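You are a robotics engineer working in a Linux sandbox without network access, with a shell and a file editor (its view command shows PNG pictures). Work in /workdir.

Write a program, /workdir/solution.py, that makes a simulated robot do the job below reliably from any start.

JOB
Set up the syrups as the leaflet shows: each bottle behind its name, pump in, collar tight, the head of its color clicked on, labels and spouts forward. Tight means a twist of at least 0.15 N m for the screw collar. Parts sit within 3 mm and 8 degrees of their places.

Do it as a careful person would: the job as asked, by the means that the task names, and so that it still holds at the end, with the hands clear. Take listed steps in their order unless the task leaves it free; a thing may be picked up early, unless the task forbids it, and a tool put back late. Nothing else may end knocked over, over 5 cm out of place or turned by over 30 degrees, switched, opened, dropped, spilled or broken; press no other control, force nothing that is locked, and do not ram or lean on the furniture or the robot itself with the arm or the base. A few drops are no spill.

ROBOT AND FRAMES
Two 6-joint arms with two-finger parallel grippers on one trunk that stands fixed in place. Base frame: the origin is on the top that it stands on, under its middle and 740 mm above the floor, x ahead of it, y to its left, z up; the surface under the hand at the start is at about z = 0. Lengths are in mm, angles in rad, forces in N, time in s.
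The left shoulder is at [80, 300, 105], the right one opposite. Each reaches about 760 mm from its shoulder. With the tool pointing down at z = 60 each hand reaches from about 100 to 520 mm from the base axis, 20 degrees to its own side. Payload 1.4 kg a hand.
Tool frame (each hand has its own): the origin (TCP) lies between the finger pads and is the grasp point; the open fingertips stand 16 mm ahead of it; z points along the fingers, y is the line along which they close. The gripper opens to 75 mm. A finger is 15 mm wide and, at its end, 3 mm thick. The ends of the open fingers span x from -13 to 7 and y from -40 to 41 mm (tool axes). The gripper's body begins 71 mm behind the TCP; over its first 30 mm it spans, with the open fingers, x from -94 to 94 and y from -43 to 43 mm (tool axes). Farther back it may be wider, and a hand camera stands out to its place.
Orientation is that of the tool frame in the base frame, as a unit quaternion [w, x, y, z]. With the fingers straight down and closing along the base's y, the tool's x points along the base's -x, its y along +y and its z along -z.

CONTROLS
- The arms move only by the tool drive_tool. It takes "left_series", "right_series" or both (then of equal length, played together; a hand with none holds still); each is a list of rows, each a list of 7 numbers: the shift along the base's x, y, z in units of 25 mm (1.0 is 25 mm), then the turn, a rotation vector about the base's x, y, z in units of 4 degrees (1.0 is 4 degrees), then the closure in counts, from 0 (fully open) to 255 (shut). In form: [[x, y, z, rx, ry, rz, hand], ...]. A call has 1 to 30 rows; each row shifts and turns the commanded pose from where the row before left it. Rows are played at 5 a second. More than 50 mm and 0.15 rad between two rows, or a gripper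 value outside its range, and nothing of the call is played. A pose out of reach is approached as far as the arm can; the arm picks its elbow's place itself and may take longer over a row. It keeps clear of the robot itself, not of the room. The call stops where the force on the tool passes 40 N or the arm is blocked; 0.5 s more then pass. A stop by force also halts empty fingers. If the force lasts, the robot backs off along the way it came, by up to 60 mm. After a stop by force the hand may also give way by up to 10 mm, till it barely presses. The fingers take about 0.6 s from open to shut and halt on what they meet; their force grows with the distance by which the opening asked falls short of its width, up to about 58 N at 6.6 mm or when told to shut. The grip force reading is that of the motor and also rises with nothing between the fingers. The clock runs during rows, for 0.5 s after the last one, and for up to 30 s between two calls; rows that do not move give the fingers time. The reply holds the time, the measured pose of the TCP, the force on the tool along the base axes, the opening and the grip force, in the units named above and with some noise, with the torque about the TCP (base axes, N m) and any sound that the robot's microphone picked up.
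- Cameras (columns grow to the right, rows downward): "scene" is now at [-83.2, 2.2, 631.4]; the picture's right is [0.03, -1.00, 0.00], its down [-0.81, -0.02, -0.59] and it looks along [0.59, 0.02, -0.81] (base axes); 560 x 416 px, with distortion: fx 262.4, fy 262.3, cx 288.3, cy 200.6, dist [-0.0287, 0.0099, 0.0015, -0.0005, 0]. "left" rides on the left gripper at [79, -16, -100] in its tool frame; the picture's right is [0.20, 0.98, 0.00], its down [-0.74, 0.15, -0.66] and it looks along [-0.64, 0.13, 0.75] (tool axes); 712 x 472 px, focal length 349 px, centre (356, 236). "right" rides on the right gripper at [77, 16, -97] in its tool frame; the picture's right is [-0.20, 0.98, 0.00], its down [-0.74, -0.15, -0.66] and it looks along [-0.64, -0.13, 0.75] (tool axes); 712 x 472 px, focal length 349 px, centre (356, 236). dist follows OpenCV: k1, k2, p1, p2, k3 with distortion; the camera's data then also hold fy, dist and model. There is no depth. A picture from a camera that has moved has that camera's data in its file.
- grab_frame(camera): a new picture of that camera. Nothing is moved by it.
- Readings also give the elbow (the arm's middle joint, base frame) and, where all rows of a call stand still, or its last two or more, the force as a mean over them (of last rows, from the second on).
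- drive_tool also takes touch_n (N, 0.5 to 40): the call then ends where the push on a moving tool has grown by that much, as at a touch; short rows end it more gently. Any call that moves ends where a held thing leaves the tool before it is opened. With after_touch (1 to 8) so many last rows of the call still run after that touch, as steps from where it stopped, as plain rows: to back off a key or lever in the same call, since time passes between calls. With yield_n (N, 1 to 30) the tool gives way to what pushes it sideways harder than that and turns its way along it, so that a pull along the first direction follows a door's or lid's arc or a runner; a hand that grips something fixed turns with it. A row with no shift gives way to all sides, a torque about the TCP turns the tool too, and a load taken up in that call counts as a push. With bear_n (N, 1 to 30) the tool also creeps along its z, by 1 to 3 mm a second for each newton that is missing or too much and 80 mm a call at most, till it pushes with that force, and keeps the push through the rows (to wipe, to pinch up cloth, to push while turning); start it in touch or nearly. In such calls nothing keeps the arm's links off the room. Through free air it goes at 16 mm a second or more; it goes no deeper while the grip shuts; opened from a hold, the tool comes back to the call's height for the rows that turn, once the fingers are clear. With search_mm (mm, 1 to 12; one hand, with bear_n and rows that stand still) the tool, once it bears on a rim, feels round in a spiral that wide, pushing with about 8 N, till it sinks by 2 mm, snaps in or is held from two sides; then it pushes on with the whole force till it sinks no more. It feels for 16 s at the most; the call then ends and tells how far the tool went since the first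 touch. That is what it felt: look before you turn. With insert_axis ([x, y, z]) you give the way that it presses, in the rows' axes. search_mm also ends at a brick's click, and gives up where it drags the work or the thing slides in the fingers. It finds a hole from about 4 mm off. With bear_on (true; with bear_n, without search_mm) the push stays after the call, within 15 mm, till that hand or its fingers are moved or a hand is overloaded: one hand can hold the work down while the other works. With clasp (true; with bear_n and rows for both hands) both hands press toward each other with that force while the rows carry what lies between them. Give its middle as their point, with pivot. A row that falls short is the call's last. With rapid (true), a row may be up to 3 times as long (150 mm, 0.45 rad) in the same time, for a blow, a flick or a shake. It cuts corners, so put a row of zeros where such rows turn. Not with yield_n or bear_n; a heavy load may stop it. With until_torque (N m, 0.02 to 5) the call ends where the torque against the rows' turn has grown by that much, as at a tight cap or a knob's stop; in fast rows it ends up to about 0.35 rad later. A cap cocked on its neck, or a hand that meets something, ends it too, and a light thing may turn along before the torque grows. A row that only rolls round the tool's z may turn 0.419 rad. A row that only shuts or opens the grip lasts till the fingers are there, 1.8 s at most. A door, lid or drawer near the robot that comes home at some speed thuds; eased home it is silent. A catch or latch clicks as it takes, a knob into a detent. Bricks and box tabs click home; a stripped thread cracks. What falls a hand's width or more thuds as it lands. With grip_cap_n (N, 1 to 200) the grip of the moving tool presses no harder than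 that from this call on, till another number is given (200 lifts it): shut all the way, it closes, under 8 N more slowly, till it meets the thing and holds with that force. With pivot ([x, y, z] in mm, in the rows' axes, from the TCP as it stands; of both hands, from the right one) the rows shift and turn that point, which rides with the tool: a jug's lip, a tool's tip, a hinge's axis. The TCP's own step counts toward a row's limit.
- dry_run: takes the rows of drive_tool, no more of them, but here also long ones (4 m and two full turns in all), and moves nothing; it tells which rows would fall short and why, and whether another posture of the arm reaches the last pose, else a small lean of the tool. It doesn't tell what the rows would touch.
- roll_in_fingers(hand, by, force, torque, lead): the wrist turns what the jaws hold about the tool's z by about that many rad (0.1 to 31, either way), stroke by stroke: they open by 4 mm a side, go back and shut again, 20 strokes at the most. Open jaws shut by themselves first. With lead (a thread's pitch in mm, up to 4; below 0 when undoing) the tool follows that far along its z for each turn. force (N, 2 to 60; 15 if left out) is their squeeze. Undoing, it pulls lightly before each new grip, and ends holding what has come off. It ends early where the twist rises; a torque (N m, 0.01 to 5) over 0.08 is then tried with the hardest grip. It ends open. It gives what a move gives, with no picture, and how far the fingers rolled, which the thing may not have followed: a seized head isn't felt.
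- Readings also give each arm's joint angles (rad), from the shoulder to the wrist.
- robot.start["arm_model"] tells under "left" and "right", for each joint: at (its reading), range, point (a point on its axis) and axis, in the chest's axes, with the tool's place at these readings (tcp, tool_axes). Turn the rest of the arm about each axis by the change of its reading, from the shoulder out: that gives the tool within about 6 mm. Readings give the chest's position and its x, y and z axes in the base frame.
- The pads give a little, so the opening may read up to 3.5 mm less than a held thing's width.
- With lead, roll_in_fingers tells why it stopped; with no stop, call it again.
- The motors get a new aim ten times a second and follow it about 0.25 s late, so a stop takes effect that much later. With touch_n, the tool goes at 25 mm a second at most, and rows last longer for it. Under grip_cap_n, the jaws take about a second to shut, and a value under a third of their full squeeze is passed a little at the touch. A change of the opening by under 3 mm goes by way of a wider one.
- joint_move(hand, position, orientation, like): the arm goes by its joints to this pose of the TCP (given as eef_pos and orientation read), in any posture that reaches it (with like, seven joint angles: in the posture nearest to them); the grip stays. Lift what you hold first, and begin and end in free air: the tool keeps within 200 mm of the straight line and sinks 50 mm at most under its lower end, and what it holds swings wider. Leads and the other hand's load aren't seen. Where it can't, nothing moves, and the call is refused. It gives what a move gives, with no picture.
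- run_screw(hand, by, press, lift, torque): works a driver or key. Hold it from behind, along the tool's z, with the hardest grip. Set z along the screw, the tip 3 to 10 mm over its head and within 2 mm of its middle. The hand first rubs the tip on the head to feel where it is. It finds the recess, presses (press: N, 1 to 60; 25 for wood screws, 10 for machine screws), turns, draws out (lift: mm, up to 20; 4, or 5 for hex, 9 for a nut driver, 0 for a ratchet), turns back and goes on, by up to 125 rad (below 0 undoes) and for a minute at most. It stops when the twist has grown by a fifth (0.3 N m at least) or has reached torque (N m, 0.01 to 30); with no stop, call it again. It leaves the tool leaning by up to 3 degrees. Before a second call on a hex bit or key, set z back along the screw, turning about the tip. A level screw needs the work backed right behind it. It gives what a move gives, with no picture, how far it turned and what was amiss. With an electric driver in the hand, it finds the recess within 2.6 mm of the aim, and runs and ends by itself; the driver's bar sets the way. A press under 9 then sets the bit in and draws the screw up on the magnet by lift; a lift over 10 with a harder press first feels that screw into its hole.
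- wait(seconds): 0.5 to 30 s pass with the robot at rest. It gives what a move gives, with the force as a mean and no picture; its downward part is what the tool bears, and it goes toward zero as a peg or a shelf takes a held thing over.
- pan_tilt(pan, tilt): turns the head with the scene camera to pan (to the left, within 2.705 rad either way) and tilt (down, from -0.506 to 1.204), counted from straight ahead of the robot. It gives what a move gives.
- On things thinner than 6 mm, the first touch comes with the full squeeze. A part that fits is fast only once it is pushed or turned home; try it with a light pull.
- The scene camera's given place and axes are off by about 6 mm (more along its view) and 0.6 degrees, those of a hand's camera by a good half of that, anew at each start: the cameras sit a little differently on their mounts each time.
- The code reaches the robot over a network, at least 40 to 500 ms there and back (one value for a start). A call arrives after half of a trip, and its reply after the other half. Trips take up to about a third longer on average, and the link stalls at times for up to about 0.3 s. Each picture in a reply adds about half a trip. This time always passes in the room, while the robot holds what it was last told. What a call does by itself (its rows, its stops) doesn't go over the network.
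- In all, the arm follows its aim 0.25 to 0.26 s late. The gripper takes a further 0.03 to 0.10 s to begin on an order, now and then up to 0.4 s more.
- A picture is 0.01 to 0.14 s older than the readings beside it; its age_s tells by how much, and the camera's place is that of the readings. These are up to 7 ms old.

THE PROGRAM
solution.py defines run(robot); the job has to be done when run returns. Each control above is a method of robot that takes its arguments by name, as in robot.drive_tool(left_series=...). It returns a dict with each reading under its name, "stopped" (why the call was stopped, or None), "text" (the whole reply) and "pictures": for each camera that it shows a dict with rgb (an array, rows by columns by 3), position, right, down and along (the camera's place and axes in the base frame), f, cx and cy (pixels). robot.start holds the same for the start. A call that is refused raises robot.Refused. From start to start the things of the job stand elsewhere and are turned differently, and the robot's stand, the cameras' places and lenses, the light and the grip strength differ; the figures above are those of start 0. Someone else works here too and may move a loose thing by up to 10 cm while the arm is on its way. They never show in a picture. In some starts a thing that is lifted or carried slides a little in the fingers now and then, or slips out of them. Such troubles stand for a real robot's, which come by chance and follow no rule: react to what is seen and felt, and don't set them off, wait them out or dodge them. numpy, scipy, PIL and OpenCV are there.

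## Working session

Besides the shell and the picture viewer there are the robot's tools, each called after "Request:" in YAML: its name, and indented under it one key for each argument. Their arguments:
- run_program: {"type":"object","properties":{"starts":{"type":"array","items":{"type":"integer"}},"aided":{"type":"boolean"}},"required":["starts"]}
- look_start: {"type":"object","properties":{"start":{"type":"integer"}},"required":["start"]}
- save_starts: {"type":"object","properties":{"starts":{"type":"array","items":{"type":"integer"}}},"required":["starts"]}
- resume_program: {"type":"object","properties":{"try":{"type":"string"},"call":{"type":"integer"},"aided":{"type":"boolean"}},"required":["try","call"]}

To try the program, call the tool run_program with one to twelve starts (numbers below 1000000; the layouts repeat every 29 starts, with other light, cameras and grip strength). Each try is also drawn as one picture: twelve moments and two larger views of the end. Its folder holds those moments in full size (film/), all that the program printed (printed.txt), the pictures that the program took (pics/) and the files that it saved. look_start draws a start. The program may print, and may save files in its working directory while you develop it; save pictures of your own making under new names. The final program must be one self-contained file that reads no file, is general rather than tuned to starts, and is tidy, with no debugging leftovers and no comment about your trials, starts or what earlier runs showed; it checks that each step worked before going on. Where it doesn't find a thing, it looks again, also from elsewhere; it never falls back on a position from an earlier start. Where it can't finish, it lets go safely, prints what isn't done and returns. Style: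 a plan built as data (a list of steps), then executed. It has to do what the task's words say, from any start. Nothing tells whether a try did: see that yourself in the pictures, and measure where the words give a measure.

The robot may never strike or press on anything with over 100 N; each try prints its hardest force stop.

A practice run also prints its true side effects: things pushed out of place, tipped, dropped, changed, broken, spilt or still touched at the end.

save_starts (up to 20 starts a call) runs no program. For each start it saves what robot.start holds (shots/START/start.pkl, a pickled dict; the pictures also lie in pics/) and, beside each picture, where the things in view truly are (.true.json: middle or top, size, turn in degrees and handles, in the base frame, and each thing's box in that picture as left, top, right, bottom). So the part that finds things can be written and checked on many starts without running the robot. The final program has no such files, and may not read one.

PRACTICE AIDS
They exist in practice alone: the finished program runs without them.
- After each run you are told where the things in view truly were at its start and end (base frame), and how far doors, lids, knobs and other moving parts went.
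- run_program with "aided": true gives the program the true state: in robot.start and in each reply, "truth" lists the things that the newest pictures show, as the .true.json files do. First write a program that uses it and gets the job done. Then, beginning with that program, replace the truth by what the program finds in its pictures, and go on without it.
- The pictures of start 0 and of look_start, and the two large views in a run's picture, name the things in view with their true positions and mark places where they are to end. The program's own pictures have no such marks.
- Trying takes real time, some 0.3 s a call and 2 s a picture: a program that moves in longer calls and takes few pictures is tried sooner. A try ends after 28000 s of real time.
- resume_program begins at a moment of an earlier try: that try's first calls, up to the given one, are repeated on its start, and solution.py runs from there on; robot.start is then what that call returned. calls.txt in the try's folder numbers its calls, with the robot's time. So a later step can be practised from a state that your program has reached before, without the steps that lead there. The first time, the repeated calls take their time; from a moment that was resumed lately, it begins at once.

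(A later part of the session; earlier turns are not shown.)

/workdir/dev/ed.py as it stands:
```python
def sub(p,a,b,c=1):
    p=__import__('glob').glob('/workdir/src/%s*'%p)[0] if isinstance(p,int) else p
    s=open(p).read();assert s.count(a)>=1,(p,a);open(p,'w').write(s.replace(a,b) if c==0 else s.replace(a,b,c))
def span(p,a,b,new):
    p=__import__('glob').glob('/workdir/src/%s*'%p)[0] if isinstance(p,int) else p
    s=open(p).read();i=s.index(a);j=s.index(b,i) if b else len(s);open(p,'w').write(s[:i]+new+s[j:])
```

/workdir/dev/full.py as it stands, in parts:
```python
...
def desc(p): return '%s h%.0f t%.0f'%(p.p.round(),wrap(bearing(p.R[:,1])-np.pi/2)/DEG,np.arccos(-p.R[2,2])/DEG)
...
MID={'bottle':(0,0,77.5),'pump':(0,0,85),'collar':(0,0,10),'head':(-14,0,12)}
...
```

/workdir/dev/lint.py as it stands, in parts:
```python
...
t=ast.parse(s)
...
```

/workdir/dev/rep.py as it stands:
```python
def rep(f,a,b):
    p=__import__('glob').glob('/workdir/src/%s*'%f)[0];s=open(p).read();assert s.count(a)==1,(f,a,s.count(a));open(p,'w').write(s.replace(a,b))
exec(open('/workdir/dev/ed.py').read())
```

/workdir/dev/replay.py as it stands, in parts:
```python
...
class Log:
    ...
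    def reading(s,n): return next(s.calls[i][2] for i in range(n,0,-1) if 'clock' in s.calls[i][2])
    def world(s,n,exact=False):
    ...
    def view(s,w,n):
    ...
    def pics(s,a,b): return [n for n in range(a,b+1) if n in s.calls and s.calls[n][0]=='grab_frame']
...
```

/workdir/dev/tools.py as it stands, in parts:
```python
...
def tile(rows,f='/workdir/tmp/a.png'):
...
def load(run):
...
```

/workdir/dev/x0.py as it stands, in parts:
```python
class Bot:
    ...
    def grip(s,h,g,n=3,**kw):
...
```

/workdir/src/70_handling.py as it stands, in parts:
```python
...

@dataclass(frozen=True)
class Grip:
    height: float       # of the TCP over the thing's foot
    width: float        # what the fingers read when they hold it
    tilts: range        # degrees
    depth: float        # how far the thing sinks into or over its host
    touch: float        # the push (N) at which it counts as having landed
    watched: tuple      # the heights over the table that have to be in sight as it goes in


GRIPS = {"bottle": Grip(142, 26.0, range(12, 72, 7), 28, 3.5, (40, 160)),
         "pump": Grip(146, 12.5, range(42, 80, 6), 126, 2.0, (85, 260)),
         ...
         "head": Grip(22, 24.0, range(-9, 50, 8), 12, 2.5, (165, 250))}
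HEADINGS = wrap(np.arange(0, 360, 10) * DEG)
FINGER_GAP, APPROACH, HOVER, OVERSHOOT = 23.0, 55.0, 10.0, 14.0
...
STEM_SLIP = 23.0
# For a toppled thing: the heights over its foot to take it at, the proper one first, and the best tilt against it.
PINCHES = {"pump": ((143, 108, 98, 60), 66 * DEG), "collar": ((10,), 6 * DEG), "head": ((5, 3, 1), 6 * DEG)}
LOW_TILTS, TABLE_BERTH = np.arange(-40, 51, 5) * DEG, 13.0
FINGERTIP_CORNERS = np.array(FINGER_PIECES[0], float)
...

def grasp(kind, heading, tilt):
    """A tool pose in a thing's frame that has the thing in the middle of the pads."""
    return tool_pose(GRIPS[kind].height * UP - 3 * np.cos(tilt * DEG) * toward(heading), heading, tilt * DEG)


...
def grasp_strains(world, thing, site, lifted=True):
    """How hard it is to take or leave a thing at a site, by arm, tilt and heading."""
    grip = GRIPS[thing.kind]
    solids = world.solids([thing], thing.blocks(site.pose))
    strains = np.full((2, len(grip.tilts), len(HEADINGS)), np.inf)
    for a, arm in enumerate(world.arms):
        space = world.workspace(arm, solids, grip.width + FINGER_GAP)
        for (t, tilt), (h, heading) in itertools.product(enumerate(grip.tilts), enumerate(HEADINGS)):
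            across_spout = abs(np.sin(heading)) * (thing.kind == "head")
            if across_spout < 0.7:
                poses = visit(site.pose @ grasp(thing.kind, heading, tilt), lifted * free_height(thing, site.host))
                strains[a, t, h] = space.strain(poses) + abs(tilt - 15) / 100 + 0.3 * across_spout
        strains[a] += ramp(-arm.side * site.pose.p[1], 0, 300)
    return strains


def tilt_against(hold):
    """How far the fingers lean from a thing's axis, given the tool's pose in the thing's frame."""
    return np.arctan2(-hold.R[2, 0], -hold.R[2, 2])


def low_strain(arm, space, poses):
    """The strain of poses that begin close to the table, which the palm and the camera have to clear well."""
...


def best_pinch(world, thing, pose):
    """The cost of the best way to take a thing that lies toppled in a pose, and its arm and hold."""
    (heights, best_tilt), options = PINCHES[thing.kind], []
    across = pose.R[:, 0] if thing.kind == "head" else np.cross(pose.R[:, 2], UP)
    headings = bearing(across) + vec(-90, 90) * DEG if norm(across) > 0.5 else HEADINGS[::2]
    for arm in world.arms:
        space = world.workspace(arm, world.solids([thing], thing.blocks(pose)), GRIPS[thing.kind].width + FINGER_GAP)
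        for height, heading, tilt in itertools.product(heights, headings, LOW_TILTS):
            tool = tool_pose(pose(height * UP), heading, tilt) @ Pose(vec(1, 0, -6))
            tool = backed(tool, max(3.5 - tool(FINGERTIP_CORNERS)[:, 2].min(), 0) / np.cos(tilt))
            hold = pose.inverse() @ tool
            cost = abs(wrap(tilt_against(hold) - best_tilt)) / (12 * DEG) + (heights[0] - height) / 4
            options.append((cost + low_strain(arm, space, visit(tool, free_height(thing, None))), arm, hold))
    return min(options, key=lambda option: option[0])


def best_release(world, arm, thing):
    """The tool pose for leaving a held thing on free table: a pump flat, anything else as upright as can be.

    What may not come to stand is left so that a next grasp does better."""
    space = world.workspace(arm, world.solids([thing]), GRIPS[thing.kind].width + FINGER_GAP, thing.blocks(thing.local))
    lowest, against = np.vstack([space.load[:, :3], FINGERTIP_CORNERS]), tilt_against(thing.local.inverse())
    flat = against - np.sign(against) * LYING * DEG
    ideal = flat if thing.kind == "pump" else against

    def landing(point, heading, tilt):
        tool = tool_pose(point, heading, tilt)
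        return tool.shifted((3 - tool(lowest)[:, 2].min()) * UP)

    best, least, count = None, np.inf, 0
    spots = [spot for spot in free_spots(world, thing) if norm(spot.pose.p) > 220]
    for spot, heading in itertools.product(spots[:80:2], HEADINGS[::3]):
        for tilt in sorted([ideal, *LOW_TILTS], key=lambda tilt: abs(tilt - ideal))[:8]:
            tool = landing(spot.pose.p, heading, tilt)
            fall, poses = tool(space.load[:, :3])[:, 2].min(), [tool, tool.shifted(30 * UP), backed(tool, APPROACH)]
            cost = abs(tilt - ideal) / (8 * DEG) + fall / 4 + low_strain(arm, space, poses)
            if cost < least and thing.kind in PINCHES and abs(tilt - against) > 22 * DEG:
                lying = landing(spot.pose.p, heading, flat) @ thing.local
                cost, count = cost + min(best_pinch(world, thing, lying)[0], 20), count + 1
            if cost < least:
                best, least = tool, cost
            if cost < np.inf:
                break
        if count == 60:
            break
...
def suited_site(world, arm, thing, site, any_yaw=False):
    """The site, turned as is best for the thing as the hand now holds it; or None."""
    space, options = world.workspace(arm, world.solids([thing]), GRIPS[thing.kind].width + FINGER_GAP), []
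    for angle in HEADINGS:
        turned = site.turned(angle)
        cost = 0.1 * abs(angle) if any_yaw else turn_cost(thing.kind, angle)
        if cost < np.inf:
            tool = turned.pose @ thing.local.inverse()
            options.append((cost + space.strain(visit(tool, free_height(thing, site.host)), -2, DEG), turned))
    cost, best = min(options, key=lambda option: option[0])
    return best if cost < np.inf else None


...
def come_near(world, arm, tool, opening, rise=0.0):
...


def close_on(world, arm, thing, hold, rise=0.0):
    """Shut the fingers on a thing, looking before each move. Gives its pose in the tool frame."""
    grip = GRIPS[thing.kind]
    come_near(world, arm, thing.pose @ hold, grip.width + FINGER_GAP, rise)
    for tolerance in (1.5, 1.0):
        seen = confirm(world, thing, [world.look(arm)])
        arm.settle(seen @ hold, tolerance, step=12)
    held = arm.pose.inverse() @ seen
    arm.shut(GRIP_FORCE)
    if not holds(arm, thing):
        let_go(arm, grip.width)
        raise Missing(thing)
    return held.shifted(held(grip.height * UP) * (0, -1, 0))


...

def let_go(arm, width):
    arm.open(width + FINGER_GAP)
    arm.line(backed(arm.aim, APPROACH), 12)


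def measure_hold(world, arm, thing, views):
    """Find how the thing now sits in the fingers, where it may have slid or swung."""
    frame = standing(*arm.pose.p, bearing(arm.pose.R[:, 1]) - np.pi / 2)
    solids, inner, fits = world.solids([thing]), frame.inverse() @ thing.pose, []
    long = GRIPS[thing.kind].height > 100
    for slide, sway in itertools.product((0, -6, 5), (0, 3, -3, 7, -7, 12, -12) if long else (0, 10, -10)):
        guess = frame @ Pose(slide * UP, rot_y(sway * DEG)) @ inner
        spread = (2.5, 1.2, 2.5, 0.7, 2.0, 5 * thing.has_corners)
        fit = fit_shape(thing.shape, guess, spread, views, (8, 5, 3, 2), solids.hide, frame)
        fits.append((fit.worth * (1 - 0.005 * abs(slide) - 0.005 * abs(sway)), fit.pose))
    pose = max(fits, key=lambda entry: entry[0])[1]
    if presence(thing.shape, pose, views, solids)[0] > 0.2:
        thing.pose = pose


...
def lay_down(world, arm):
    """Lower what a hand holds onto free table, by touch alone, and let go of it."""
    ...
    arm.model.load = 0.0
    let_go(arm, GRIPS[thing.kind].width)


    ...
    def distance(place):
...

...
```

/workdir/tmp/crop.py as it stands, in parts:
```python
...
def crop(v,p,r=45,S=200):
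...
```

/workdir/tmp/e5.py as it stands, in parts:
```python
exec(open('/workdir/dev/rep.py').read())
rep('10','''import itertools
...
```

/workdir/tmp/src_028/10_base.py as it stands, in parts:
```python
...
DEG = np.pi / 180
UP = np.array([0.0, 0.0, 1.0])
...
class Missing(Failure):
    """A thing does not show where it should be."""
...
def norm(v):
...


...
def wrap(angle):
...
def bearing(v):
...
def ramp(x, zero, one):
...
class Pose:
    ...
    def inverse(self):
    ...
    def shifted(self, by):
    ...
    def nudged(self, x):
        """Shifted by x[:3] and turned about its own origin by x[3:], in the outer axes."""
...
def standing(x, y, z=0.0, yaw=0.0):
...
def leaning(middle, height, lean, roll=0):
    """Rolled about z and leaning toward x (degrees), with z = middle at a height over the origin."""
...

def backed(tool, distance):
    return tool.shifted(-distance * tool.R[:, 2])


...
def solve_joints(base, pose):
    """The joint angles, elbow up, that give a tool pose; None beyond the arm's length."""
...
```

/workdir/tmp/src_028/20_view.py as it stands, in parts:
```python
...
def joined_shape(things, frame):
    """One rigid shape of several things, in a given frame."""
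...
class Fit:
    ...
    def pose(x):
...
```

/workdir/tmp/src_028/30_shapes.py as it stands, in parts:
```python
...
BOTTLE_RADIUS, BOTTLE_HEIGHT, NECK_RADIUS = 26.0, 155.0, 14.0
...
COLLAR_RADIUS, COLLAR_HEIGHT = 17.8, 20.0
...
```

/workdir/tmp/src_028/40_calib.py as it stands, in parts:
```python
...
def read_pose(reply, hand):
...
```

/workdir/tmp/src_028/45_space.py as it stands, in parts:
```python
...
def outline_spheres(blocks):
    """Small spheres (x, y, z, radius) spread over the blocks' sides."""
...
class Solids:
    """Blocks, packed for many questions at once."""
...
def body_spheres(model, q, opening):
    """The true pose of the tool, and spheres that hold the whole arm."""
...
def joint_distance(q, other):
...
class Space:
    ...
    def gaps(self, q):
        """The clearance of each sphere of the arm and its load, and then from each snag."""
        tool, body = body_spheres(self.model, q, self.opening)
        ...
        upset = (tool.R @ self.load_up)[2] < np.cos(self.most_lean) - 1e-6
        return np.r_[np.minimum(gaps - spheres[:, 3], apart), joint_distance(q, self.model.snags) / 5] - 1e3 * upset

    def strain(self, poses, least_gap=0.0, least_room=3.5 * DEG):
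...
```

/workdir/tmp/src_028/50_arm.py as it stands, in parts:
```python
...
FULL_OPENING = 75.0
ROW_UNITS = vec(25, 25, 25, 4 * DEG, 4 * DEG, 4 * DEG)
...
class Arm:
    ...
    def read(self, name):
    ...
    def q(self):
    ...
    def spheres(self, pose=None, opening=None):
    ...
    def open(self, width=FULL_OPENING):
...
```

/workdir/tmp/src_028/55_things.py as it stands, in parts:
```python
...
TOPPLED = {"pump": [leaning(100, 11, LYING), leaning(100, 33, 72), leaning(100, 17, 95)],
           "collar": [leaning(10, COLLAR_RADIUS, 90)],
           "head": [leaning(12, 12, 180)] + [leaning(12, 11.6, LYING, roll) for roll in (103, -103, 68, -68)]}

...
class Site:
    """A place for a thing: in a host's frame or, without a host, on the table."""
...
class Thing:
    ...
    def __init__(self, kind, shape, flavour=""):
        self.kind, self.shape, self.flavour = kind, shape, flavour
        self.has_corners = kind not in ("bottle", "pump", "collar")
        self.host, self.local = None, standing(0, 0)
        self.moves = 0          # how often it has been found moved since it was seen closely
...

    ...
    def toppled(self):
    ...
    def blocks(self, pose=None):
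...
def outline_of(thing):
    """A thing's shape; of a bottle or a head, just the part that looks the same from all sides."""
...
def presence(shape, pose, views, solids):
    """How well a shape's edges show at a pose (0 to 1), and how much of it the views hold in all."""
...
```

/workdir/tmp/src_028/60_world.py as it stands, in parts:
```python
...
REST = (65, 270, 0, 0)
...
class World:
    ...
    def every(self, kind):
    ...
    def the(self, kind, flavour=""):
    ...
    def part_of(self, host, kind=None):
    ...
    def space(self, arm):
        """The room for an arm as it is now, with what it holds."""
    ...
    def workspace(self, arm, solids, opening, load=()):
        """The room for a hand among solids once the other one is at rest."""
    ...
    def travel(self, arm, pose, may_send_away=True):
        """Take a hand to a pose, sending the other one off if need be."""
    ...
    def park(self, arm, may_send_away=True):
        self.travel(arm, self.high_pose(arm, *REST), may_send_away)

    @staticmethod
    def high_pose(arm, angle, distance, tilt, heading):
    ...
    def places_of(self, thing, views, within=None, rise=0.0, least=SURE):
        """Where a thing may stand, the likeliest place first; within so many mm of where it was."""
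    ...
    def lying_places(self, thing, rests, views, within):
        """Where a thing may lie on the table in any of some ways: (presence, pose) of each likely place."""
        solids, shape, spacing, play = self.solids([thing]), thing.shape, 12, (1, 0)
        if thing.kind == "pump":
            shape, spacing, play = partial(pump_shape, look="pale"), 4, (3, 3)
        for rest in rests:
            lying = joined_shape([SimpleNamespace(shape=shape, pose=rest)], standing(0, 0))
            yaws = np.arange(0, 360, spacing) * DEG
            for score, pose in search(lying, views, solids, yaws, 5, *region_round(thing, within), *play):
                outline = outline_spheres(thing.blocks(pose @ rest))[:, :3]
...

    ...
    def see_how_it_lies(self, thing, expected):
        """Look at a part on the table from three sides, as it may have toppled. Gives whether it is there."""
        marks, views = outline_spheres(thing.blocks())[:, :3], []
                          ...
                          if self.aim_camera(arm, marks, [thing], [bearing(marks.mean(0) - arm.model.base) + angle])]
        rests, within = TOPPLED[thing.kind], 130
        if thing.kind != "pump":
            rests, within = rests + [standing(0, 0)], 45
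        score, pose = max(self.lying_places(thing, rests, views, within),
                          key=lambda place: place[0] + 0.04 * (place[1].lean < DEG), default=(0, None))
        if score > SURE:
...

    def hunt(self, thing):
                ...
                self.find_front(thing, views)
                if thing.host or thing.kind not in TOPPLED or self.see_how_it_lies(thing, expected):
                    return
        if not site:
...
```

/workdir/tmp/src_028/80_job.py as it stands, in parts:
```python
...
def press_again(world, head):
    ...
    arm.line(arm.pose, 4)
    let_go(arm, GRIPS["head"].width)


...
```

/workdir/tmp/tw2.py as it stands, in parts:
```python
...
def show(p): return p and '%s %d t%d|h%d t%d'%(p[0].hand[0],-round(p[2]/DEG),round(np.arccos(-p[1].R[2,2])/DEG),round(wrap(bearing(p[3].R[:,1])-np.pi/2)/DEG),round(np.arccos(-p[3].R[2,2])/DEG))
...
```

View /workdir/runs/028_start306/film.png

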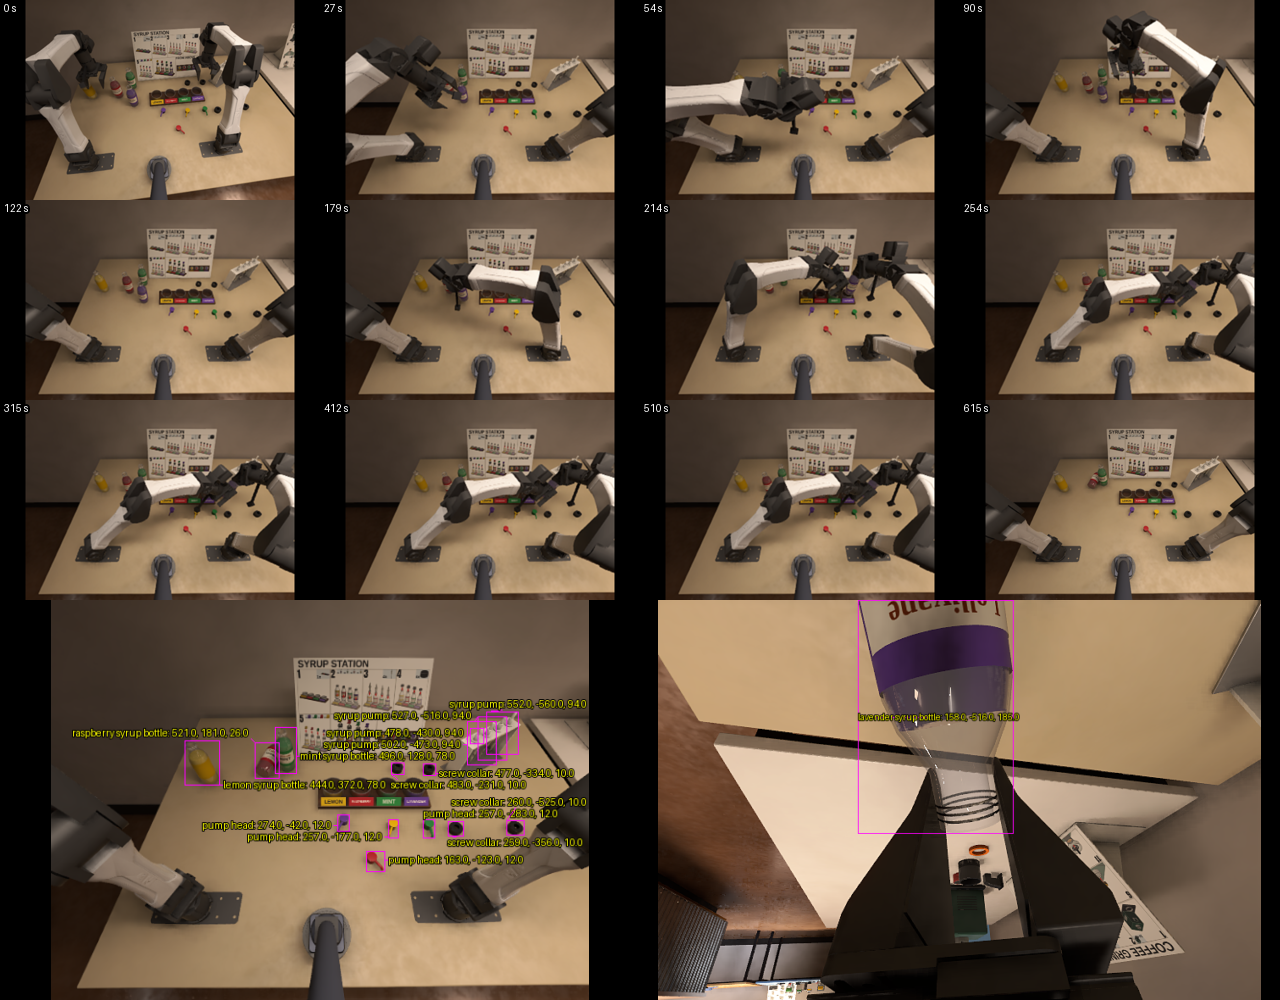

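```bash
cd /workdir; rm -f tmp/a.png; grep -c "has been moved" runs/028_start306/out.txt; python - <<'EOF' 2>&1 | sed 's/  */ /g' | cut -c1-180 | head -50
exec(open('/workdir/tmp/crop.py').read().split("if __name__")[0])
import glob
F=sorted(glob.glob('runs/028_start306/film/*.png'));I=[cv2.imread(F[k])[:,:,::-1] for k in (4,5,6,7,10,11)];print(I[0].shape)
tile([[cv2.resize(i[110:230,130:290],None,fx=2.5,fy=2.5,interpolation=cv2.INTER_CUBIC) for i in I[k:k+3]] for k in (0,3)])
L=Log('028_start306');L.show(352,357)
w=L.world(353);print([(str(t),t.pose.p.round()) for t in w.every('bottle')])
A=w.arms[0];p=read_pose(L.reading(353),'left');S=Solids(w.the('bottle','raspberry').blocks())
for i,row in enumerate(L.calls[354][1]['left_series']):
    p=p.nudged(np.array(row[:6])*ROW_UNITS);q=solve_joints(A.model.base,p);t,sp=body_spheres(A.model,q,75);g=S.distance(sp[:,:3])-sp[:,3]
    if 11<i<20: print(i,desc(t),'cam',sp[56].round(),round(g.min()),g.argmin(),round(w.space(A).gaps(q).min()))
EOF
```

```text
0
(400, 640, 3)
352 grab_frame {'camera': 'right'}
353 wait {'seconds': 1.0}
354 l 30 [-53.3 809.3 134.8] 0 -> [250.3 547.7 229.8] h53 t23 w 75.1 F [2. 3.1 2. ] q [50.2 1.9 78.3 77.1 -0.1 -6.1] 
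355 l 5 [-72.7 1.5 6. ] 0 -> [173.6 544.8 233.4] h66 t20 w 75.1 F [2.6 2.9 3.5] q [62.4 -4.3 82.7 81.9 -0.2 -6.6] 
356 r 30 [-37. 622.6 24.5] 255 -> [334.2 237.6 182.5] h61 t58 w 25.7 F [-3.4 -9.5 -6.6] q [63.9 31.7 66.6 18.8 1.4 0.7] 
357 r 5 [-10.2 35.8 -19.9] 255 -> [327.4 273.4 165.9] h60 t59 w 25.7 F [0.9 2.5 0.8] q [66.7 39.2 58.8 18.4 5.1 3. ] 
[('lemon bottle', array([439., 381., 0.])), ('raspberry bottle', array([427., 219., 0.])), ('mint bottle', array([491., 138., 0.])), ('lavender bottle', array([ 367., -359., 31.]))
12 [541. 91. 166.] h-22 t41 cam [402. 125. 189. 22.] 68 56 41
13 [544. 127. 171.] h-18 t40 cam [404. 151. 196. 22.] 48 56 40
14 [545. 157. 175.] h-15 t40 cam [404. 173. 201. 22.] 38 56 30
15 [544. 183. 179.] h-12 t39 cam [402. 192. 207. 22.] 34 56 26
16 [541. 209. 182.] h-9 t38 cam [400. 211. 212. 22.] 36 56 28
17 [537. 239. 186.] h-6 t37 cam [396. 233. 217. 22.] 43 56 35
18 [528. 274. 191.] h-1 t37 cam [389. 258. 224. 22.] 58 56 50
19 [517. 309. 195.] h3 t35 cam [380. 283. 231. 22.] 78 56 70
```

View /workdir/tmp/a.png

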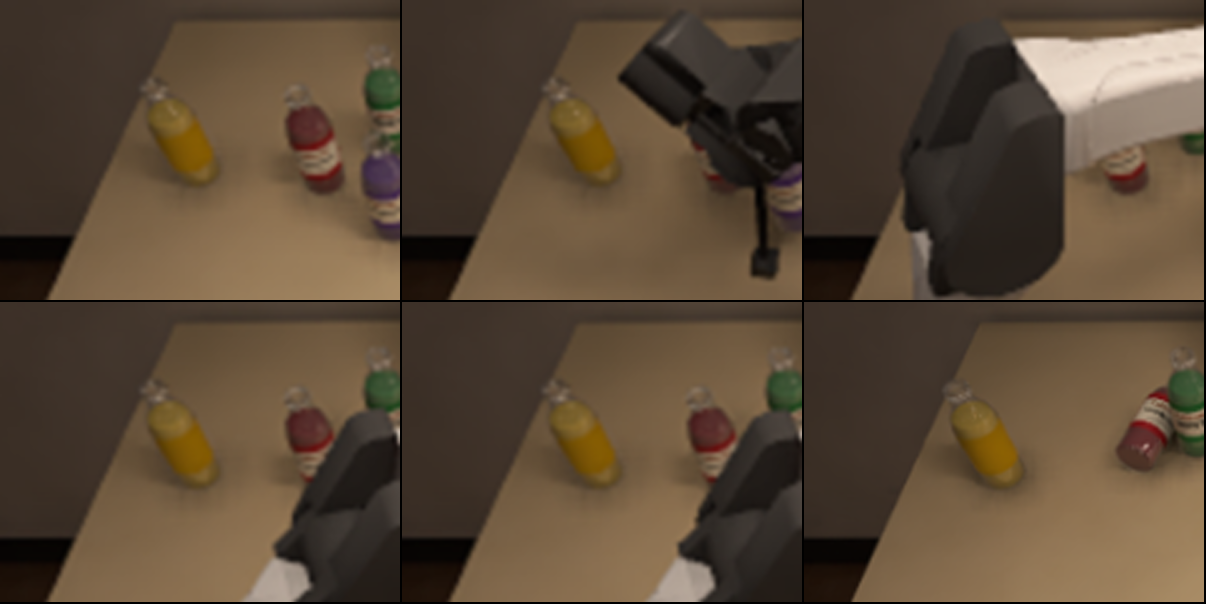

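```bash
cd /workdir; grep -v -E "^Traceback|^  File|^    [a-z~^]|^ +[~^]|TypeError|not in its cup|Not done" runs/028_start306/out.txt | tail -5 | cut -c1-200; python - <<'EOF' 2>&1 | sed 's/  */ /g' | cut -c1-200 | head -50
exec(open('/workdir/tmp/crop.py').read().split("if __name__")[0])
L=Log('028_start306');N=max(L.calls);L.show(358,N)
w=L.world(353);A=w.arms[1];S=Solids(w.the('bottle','raspberry').blocks());b=w.the('bottle','lavender');load=outline_spheres(b.blocks(b.local));print(b.host,b.local.p,b.pose.lean/DEG,A.model.load)
for n in range(356,N+1):
    c,k,r=L.calls[n]
    if 'right_series' not in k: continue
    p=read_pose(L.reading(n-1),'right');best=(999,)
    for i,row in enumerate(k['right_series']):
        p=p.nudged(np.array(row[:6])*ROW_UNITS);q=solve_joints(A.model.base,p);t,sp=body_spheres(A.model,q,26);sp=np.vstack([sp,np.c_[t(load[:,:3]),load[:,3]]]);g=S.distance(sp[:,:3])-sp[:,3]
        best=min(best,(round(g.min()),i,int(g.argmin()),desc(t),(q/DEG).round().tolist()))
    print(n,best)
EOF
```

```text
>> 344 t=552 cpu=139 wall=1449 see that the lemon spout and label face forward
>> 345 t=554 cpu=139 wall=1452 see that the lemon spout and label face forward
>> 346 t=556 cpu=139 wall=1455 see that the lemon spout and label face forward
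    347 aim left True dist 240 off 14 elev 8
    353 release ('[330. 280. 143.] h60 t61', 0)
358 r 4 [ 2.2 5.7 -8.5] 255 -> [328.1 279.3 151.9] h60 t60 w 25.7 F [2.6 5.4 0.3] q [66.9 39.1 63.3 12.2 5.2 3.1] 
359 r 3 [ 1.4 -0.6 3.4] 255 -> [331.9 282.7 161.9] h60 t62 w 25.7 F [-4.3 -9.9 -5.2] q [66.6 39.6 61.1 12.8 5.1 3.1] 
360 r 3 [-1.4 -1.4 -1.8] 255 -> [329.3 277.8 149. ] h60 t60 w 25.7 F [ 5.7 11.8 -0.4] q [66.7 38.9 64.3 11.5 5.1 3.1] 
361 wait {'seconds': 1.0}
362 r 10 [-2.8 -8.5 59. ] 255 -> [326.4 273.9 223.2] h60 t59 w 25.7 F [ -4.6 -12.8 -8.3] q [66.7 44.7 35.8 36.1 5. 3.3] 
363 r 30 [ 182.1 -208.5 33.9] 255 -> [505.2 72.2 256.2] h39 t54 w 25.7 F [ 1.8 1.9 -4.4] q [40.2 34.5 42.3 43.9 1.1 -0. ] 
364 r 30 [ -35.9 -505.4 20.5] 255 -> [ 467.9 -422.4 286.1] h-13 t41 w 25.7 F [ 5.7 -1.5 1.6] q [-19.5 12.7 58.2 63.4 -5. -5.8] 
365 r 30 [-198.4 -128.3 -46.2] 255 -> [ 274.4 -545.4 249. ] h-48 t24 w 25.7 F [ 3.3 -4.7 1.9] q [-51.9 4.6 70.3 76. -2.5 -4.4] 
366 r 16 [-105.1 -2.4 -17.9] 255 -> [ 174.7 -547.4 234.4] h-65 t17 w 25.7 F [ 2.7 -4.5 1.1] q [-68.1 -0.1 77.3 81.5 -1.1 -3.5] 
<__main__.Arm object at 0x7f7a891a7a80> [122.23 0.89 68.89] 0.8194747871937108 0.3
356 (29, 23, 83, '[370. 162. 222.] h59 t60', [55.0, 19.0, 78.0, 19.0, -5.0, -1.0])
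357 (43, 0, 100, '[338. 257. 180.] h60 t59', [65.0, 36.0, 63.0, 18.0, 3.0, 2.0])
358 (61, 0, 100, '[329. 277. 174.] h60 t61', [67.0, 39.0, 60.0, 17.0, 5.0, 3.0])
359 (62, 1, 100, '[330. 281. 167.] h60 t61', [67.0, 40.0, 61.0, 15.0, 5.0, 3.0])
360 (64, 0, 100, '[333. 285. 174.] h60 t64', [67.0, 39.0, 63.0, 11.0, 5.0, 3.0])
362 (59, 5, 94, '[328. 273. 202.] h59 t59', [67.0, 41.0, 48.0, 28.0, 5.0, 3.0])
363 (-17, 8, 71, '[399. 215. 246.] h54 t59', [58.0, 41.0, 38.0, 39.0, 3.0, 1.0])
364 (144, 0, 73, '[517. 50. 268.] h36 t55', [38.0, 33.0, 43.0, 45.0, 1.0, -0.0])
365 (548, 0, 67, '[ 464. -429. 290.] h-14 t42', [-21.0, 12.0, 59.0, 64.0, -5.0, -6.0])
366 (561, 0, 66, '[ 268. -548. 252.] h-49 t25', [-53.0, 4.0, 71.0, 77.0, -2.0, -4.0])
```

```bash
cd /workdir; cat > tmp/e6.py <<'EOF'
exec(open('/workdir/dev/rep.py').read())
rep('45','''        """The clearance of each sphere of the arm and its load, and then from each snag."""''','''        """The clearance of each sphere of the arm and its load, then from each snag, and from upsetting the load."""''')
rep('45','''        return np.r_[np.minimum(gaps - spheres[:, 3], apart), joint_distance(q, self.model.snags) / 5] - 1e3 * upset
''','''        return np.r_[np.minimum(gaps - spheres[:, 3], apart), joint_distance(q, self.model.snags) / 5,
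                     -1e3 if upset else 1e3]
''')
rep('60','''        self.travel(arm, self.high_pose(arm, *REST), may_send_away)
''','''        bottle = self.part_of(arm, "bottle")
        rest = (45, 340, tilt_against(bottle.local.inverse()) / DEG, 0) if bottle else REST
        self.travel(arm, self.high_pose(arm, *rest) or self.high_pose(arm, *REST), may_send_away)
''')
T='''def tilt_against(hold):
    """How far the fingers lean from a thing's axis, given the tool's pose in the thing's frame."""
    return np.arctan2(-hold.R[2, 0], -hold.R[2, 2])


'''
rep('70',T,'')
rep('10','''def backed(tool, distance):''',T+'''def backed(tool, distance):''')
rep('55','''           "collar": [leaning(10, COLLAR_RADIUS, 90)],
''','''           "bottle": [leaning(70, BOTTLE_RADIUS, 90)], "collar": [leaning(10, COLLAR_RADIUS, 90)],
''')
rep('60','''        solids, shape, spacing, play = self.solids([thing]), thing.shape, 12, (1, 0)
        if thing.kind == "pump":
            shape, spacing, play = partial(pump_shape, look="pale"), 4, (3, 3)
        for rest in rests:
            lying = joined_shape([SimpleNamespace(shape=shape, pose=rest)], standing(0, 0))
            yaws = np.arange(0, 360, spacing) * DEG
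''','''        shape, play = (partial(pump_shape, look="pale"), (3, 3)) if thing.kind == "pump" else (thing.shape, (1, 0))
        solids, yaws = self.solids([thing]), np.arange(0, 360, 4 if thing.long else 12) * DEG
        for rest in rests:
            lying = joined_shape([SimpleNamespace(shape=shape, pose=rest)], standing(0, 0))
''')
rep('60','''        rests, within = TOPPLED[thing.kind], 130
        if thing.kind != "pump":
            rests, within = rests + [standing(0, 0)], 45
        score, pose = max(self.lying_places(thing, rests, views, within),
''','''        rests = TOPPLED[thing.kind] + [standing(0, 0)] * (thing.kind != "pump")
        score, pose = max(self.lying_places(thing, rests, views, 130 if thing.long else 45),
''')
rep('60','''"""Look at a part on the table from three sides''','''"""Look at a thing on the table from three sides''')
rep('60','''                if thing.host or thing.kind not in TOPPLED or self.see_how_it_lies(thing, expected):
''','''                doubtful = thing.toppled or thing.host is None and thing.kind in ("collar", "head")
                if not doubtful or self.see_how_it_lies(thing, expected):
''')
rep('55','''        self.has_corners = kind not in ("bottle", "pump", "collar")
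''','''        self.has_corners, self.long = kind not in ("bottle", "pump", "collar"), kind in ("bottle", "pump")
''')
rep('70','''    long = GRIPS[thing.kind].height > 100
''','')
rep('70','if long else','if thing.long else')
rep('70','''# For a toppled thing: the heights over its foot to take it at, the proper one first, and the best tilt against it.
PINCHES = {"pump": ((143, 108, 98, 60), 66 * DEG), "collar": ((10,), 6 * DEG), "head": ((5, 3, 1), 6 * DEG)}
''','')
rep('70','''GRIPS = {"bottle"''','''@dataclass(frozen=True)
class Pinch:
    """How a thing is taken when it lies toppled."""
    heights: tuple      # over its foot, the best one first
    width: float
    tilt: float         # the best one against its axis, in degrees


GRIPS = {"bottle"''')
rep('70','''HEADINGS = wrap(''','''PINCHES = {"bottle": Pinch((82, 72, 62), 2 * BOTTLE_RADIUS, 62), "pump": Pinch((143, 108, 98, 60), 12.5, 66),
           "collar": Pinch((10,), 34.0, 6), "head": Pinch((5, 3, 1), 24.0, 6)}
HEADINGS = wrap(''')
rep('70','''    (heights, best_tilt), options = PINCHES[thing.kind], []''','''    pinch, options = PINCHES[thing.kind], []''')
rep('70','''thing.blocks(pose)), GRIPS[thing.kind].width + FINGER_GAP)
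        for height, heading, tilt in itertools.product(heights, headings, LOW_TILTS):''','''thing.blocks(pose)), pinch.width + FINGER_GAP)
        for height, heading, tilt in itertools.product(pinch.heights, headings, LOW_TILTS):''')
rep('70','''- best_tilt)) / (12 * DEG) + (heights[0] - height) / 4''','''- pinch.tilt * DEG)) / (12 * DEG) + (pinch.heights[0] - height) / 4''')
rep('70','''    """The tool pose for leaving a held thing on free table: a pump flat, anything else as upright as can be.

    What may not come to stand is left so that a next grasp does better."""
    space = world.workspace(arm, world.solids([thing]), GRIPS[thing.kind].width + FINGER_GAP, thing.blocks(thing.local))
''','''    """The tool pose for leaving a held thing on free table, as upright as can be; a long one flat unless it stands.

    What may not come to stand is left so that a next grasp does better."""
    space = world.workspace(arm, world.solids([thing]), release_opening(arm, thing), thing.blocks(thing.local))
''')
rep('70','''    ideal = flat if thing.kind == "pump" else against
''','''    ideal = flat if thing.kind == "pump" or thing.long and not 0 < against < 95 * DEG else against
''')
rep('70','''            cost = abs(tilt - ideal) / (8 * DEG) + fall / 4 + low_strain(arm, space, poses)
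''','''            far = norm(spot.pose.p - thing.pose.p) / 600 + ramp(norm(spot.pose.p - arm.model.base), 450, 600) * 2
            cost = abs(tilt - ideal) / (8 * DEG) + fall / 4 + far + low_strain(arm, space, poses)
''')
rep('70','''def grasp(kind, heading, tilt):''','''def release_opening(arm, thing):
    return min(max(GRIPS[thing.kind].width, arm.opening) + FINGER_GAP, FULL_OPENING)


def grasp(kind, heading, tilt):''')
rep('70','''world.solids([thing]), GRIPS[thing.kind].width + FINGER_GAP), []''','''world.solids([thing]), release_opening(arm, thing)), []''')
rep('70','''    grip = GRIPS[thing.kind]
    come_near(world, arm, thing.pose @ hold, grip.width + FINGER_GAP, rise)
''','''    width = (PINCHES if thing.toppled else GRIPS)[thing.kind].width
    come_near(world, arm, thing.pose @ hold, width + FINGER_GAP, rise)
''')
rep('70','''        let_go(arm, grip.width)
        raise Missing(thing)
    return held.shifted(held(grip.height * UP) * (0, -1, 0))''','''        let_go(arm, thing)
        raise Missing(thing)
    return held.shifted(held(GRIPS[thing.kind].height * UP) * (0, -1, 0))''')
rep('70','''def let_go(arm, width):
    arm.open(width + FINGER_GAP)''','''def let_go(arm, thing):
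    arm.open(release_opening(arm, thing))''')
rep('70','''    let_go(arm, grip.width)


def lay_down''','''    let_go(arm, thing)


def lay_down''')
rep('70','''let_go(arm, GRIPS[thing.kind].width)''','''let_go(arm, thing)''')
rep('70','''    let_go(arm, grip.width)
    return angle''','''    let_go(arm, thing)
    return angle''')
rep('80','''let_go(arm, GRIPS["head"].width)''','''let_go(arm, head)''')
rep('70','''cost < least and thing.kind in PINCHES and abs''','''cost < least and abs''')
EOF
python tmp/e6.py; python dev/lint.py | head; grep -n "let_go(" src/*.py | cut -c1-90; cat > tmp/q6.py <<'EOF'
exec(open('/workdir/dev/replay.py').read())
L=Log('028_start309');w=L.world(176);t=w.the('bottle','lavender');t.site=Site(None,standing(379,196,40))
V=[L.view(w,n) for n in L.pics(177,243)];print([v.n for v in V[:6]])
for W,wi in ((V[:4],160),(V[:4],220),([v for v in V if v.n in(184,233,235)],220),(V,None)):
    t0=time.time();R=sorted(w.lying_places(t,TOPPLED['bottle'],W,wi),key=lambda e:-e[0]);print(*['%.2f d%.0f %s;'%(s,bearing(q.R[:,2])/DEG,q(MID['bottle']).round()) for s,q in R[:3]],'up',[(round(presence(outline_of(t),q,W,w.solids([t]))[0],2),q.p.round()) for q in w.places_of(t,W,wi,least=.1)[:1]],round(time.time()-t0))
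L=Log('028_start302');w=L.world(74);t=w.the('bottle','lavender');t.site=Site(None,standing(357,248,35));W=[L.view(w,n) for n in L.pics(75,84)];wi=160
R=sorted(w.lying_places(t,TOPPLED['bottle'],W,wi),key=lambda e:-e[0]);print(*['%.2f d%.0f %s;'%(s,bearing(q.R[:,2])/DEG,q(MID['bottle']).round()) for s,q in R[:3]],'up',[(round(presence(outline_of(t),q,W,w.solids([t]))[0],2),q.p.round()) for q in w.places_of(t,W,wi,least=.1)[:1]])
EOF
python tmp/q6.py 2>&1 | head -20
```

```text
unused top run
unused local finger_shape eye
unused local rack_shape eye
unused local leaflet_shape eye
unused local stopover site
2830 lines
src/70_handling.py:224:        let_go(arm, thing)
src/70_handling.py:244:def let_go(arm, thing):
src/70_handling.py:372:    let_go(arm, thing)
src/70_handling.py:388:    let_go(arm, thing)
src/70_handling.py:526:    let_go(arm, thing)
src/80_job.py:155:    let_go(arm, head)
[179, 183, 184, 185, 188, 190]
0.60 d156 [270. 247.  27.]; 0.40 d156 [317. 225.  26.]; up [(np.float64(0.27), array([305., 232.,   0.]))] 21
0.60 d156 [270. 247.  27.]; 0.41 d154 [318. 225.  26.]; 0.34 d-13 [256. 249.  27.]; up [(np.float64(0.27), array([306., 233.,   0.]))] 35
0.57 d155 [270. 245.  27.]; 0.41 d154 [314. 225.  27.]; up [(np.float64(0.28), array([291., 259.,   0.]))] 28
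0.68 d155 [266. 249.  26.]; up [(np.float64(0.29), array([284., 239.,   0.]))] 232
0.35 d19 [522. 304.  26.]; 0.34 d152 [433. 387.  24.]; 0.32 d-159 [362. 307.  25.]; up [(np.float64(0.78), array([353., 251.,   0.]))]
```

```bash
cd /workdir; ls; ls dev src; wc -l src/*; python dev/lint.py | head -20
```

```text
dev
pics
runs
shots
solution.py
src
start0
tmp
dev:
ba.py
cal0.py
e1.py
e2.py
e3.py
e4.py
e5.py
e6.py
ed.py
extra.py
extra2.py
fitm.py
fitm2.py
full.py
kin.py
lay.py
lint.py
mk.py
mock.py
mock2.py
mockall.sh
mon.sh
moves.py
o.sh
pv.py
regress.py
rep.py
replay.py
s1.py
spy.py
tools.py
x0.py
x1.py
x2.py

src:
10_base.py
20_view.py
30_shapes.py
40_calib.py
45_space.py
50_arm.py
55_things.py
60_world.py
70_handling.py
80_job.py
   226 src/10_base.py
   275 src/20_view.py
   125 src/30_shapes.py
   229 src/40_calib.py
   229 src/45_space.py
   174 src/50_arm.py
   281 src/55_things.py
   384 src/60_world.py
   627 src/70_handling.py
   279 src/80_job.py
  2829 total
unused top run
unused local finger_shape eye
unused local rack_shape eye
unused local leaflet_shape eye
unused local stopover site
2830 lines
```

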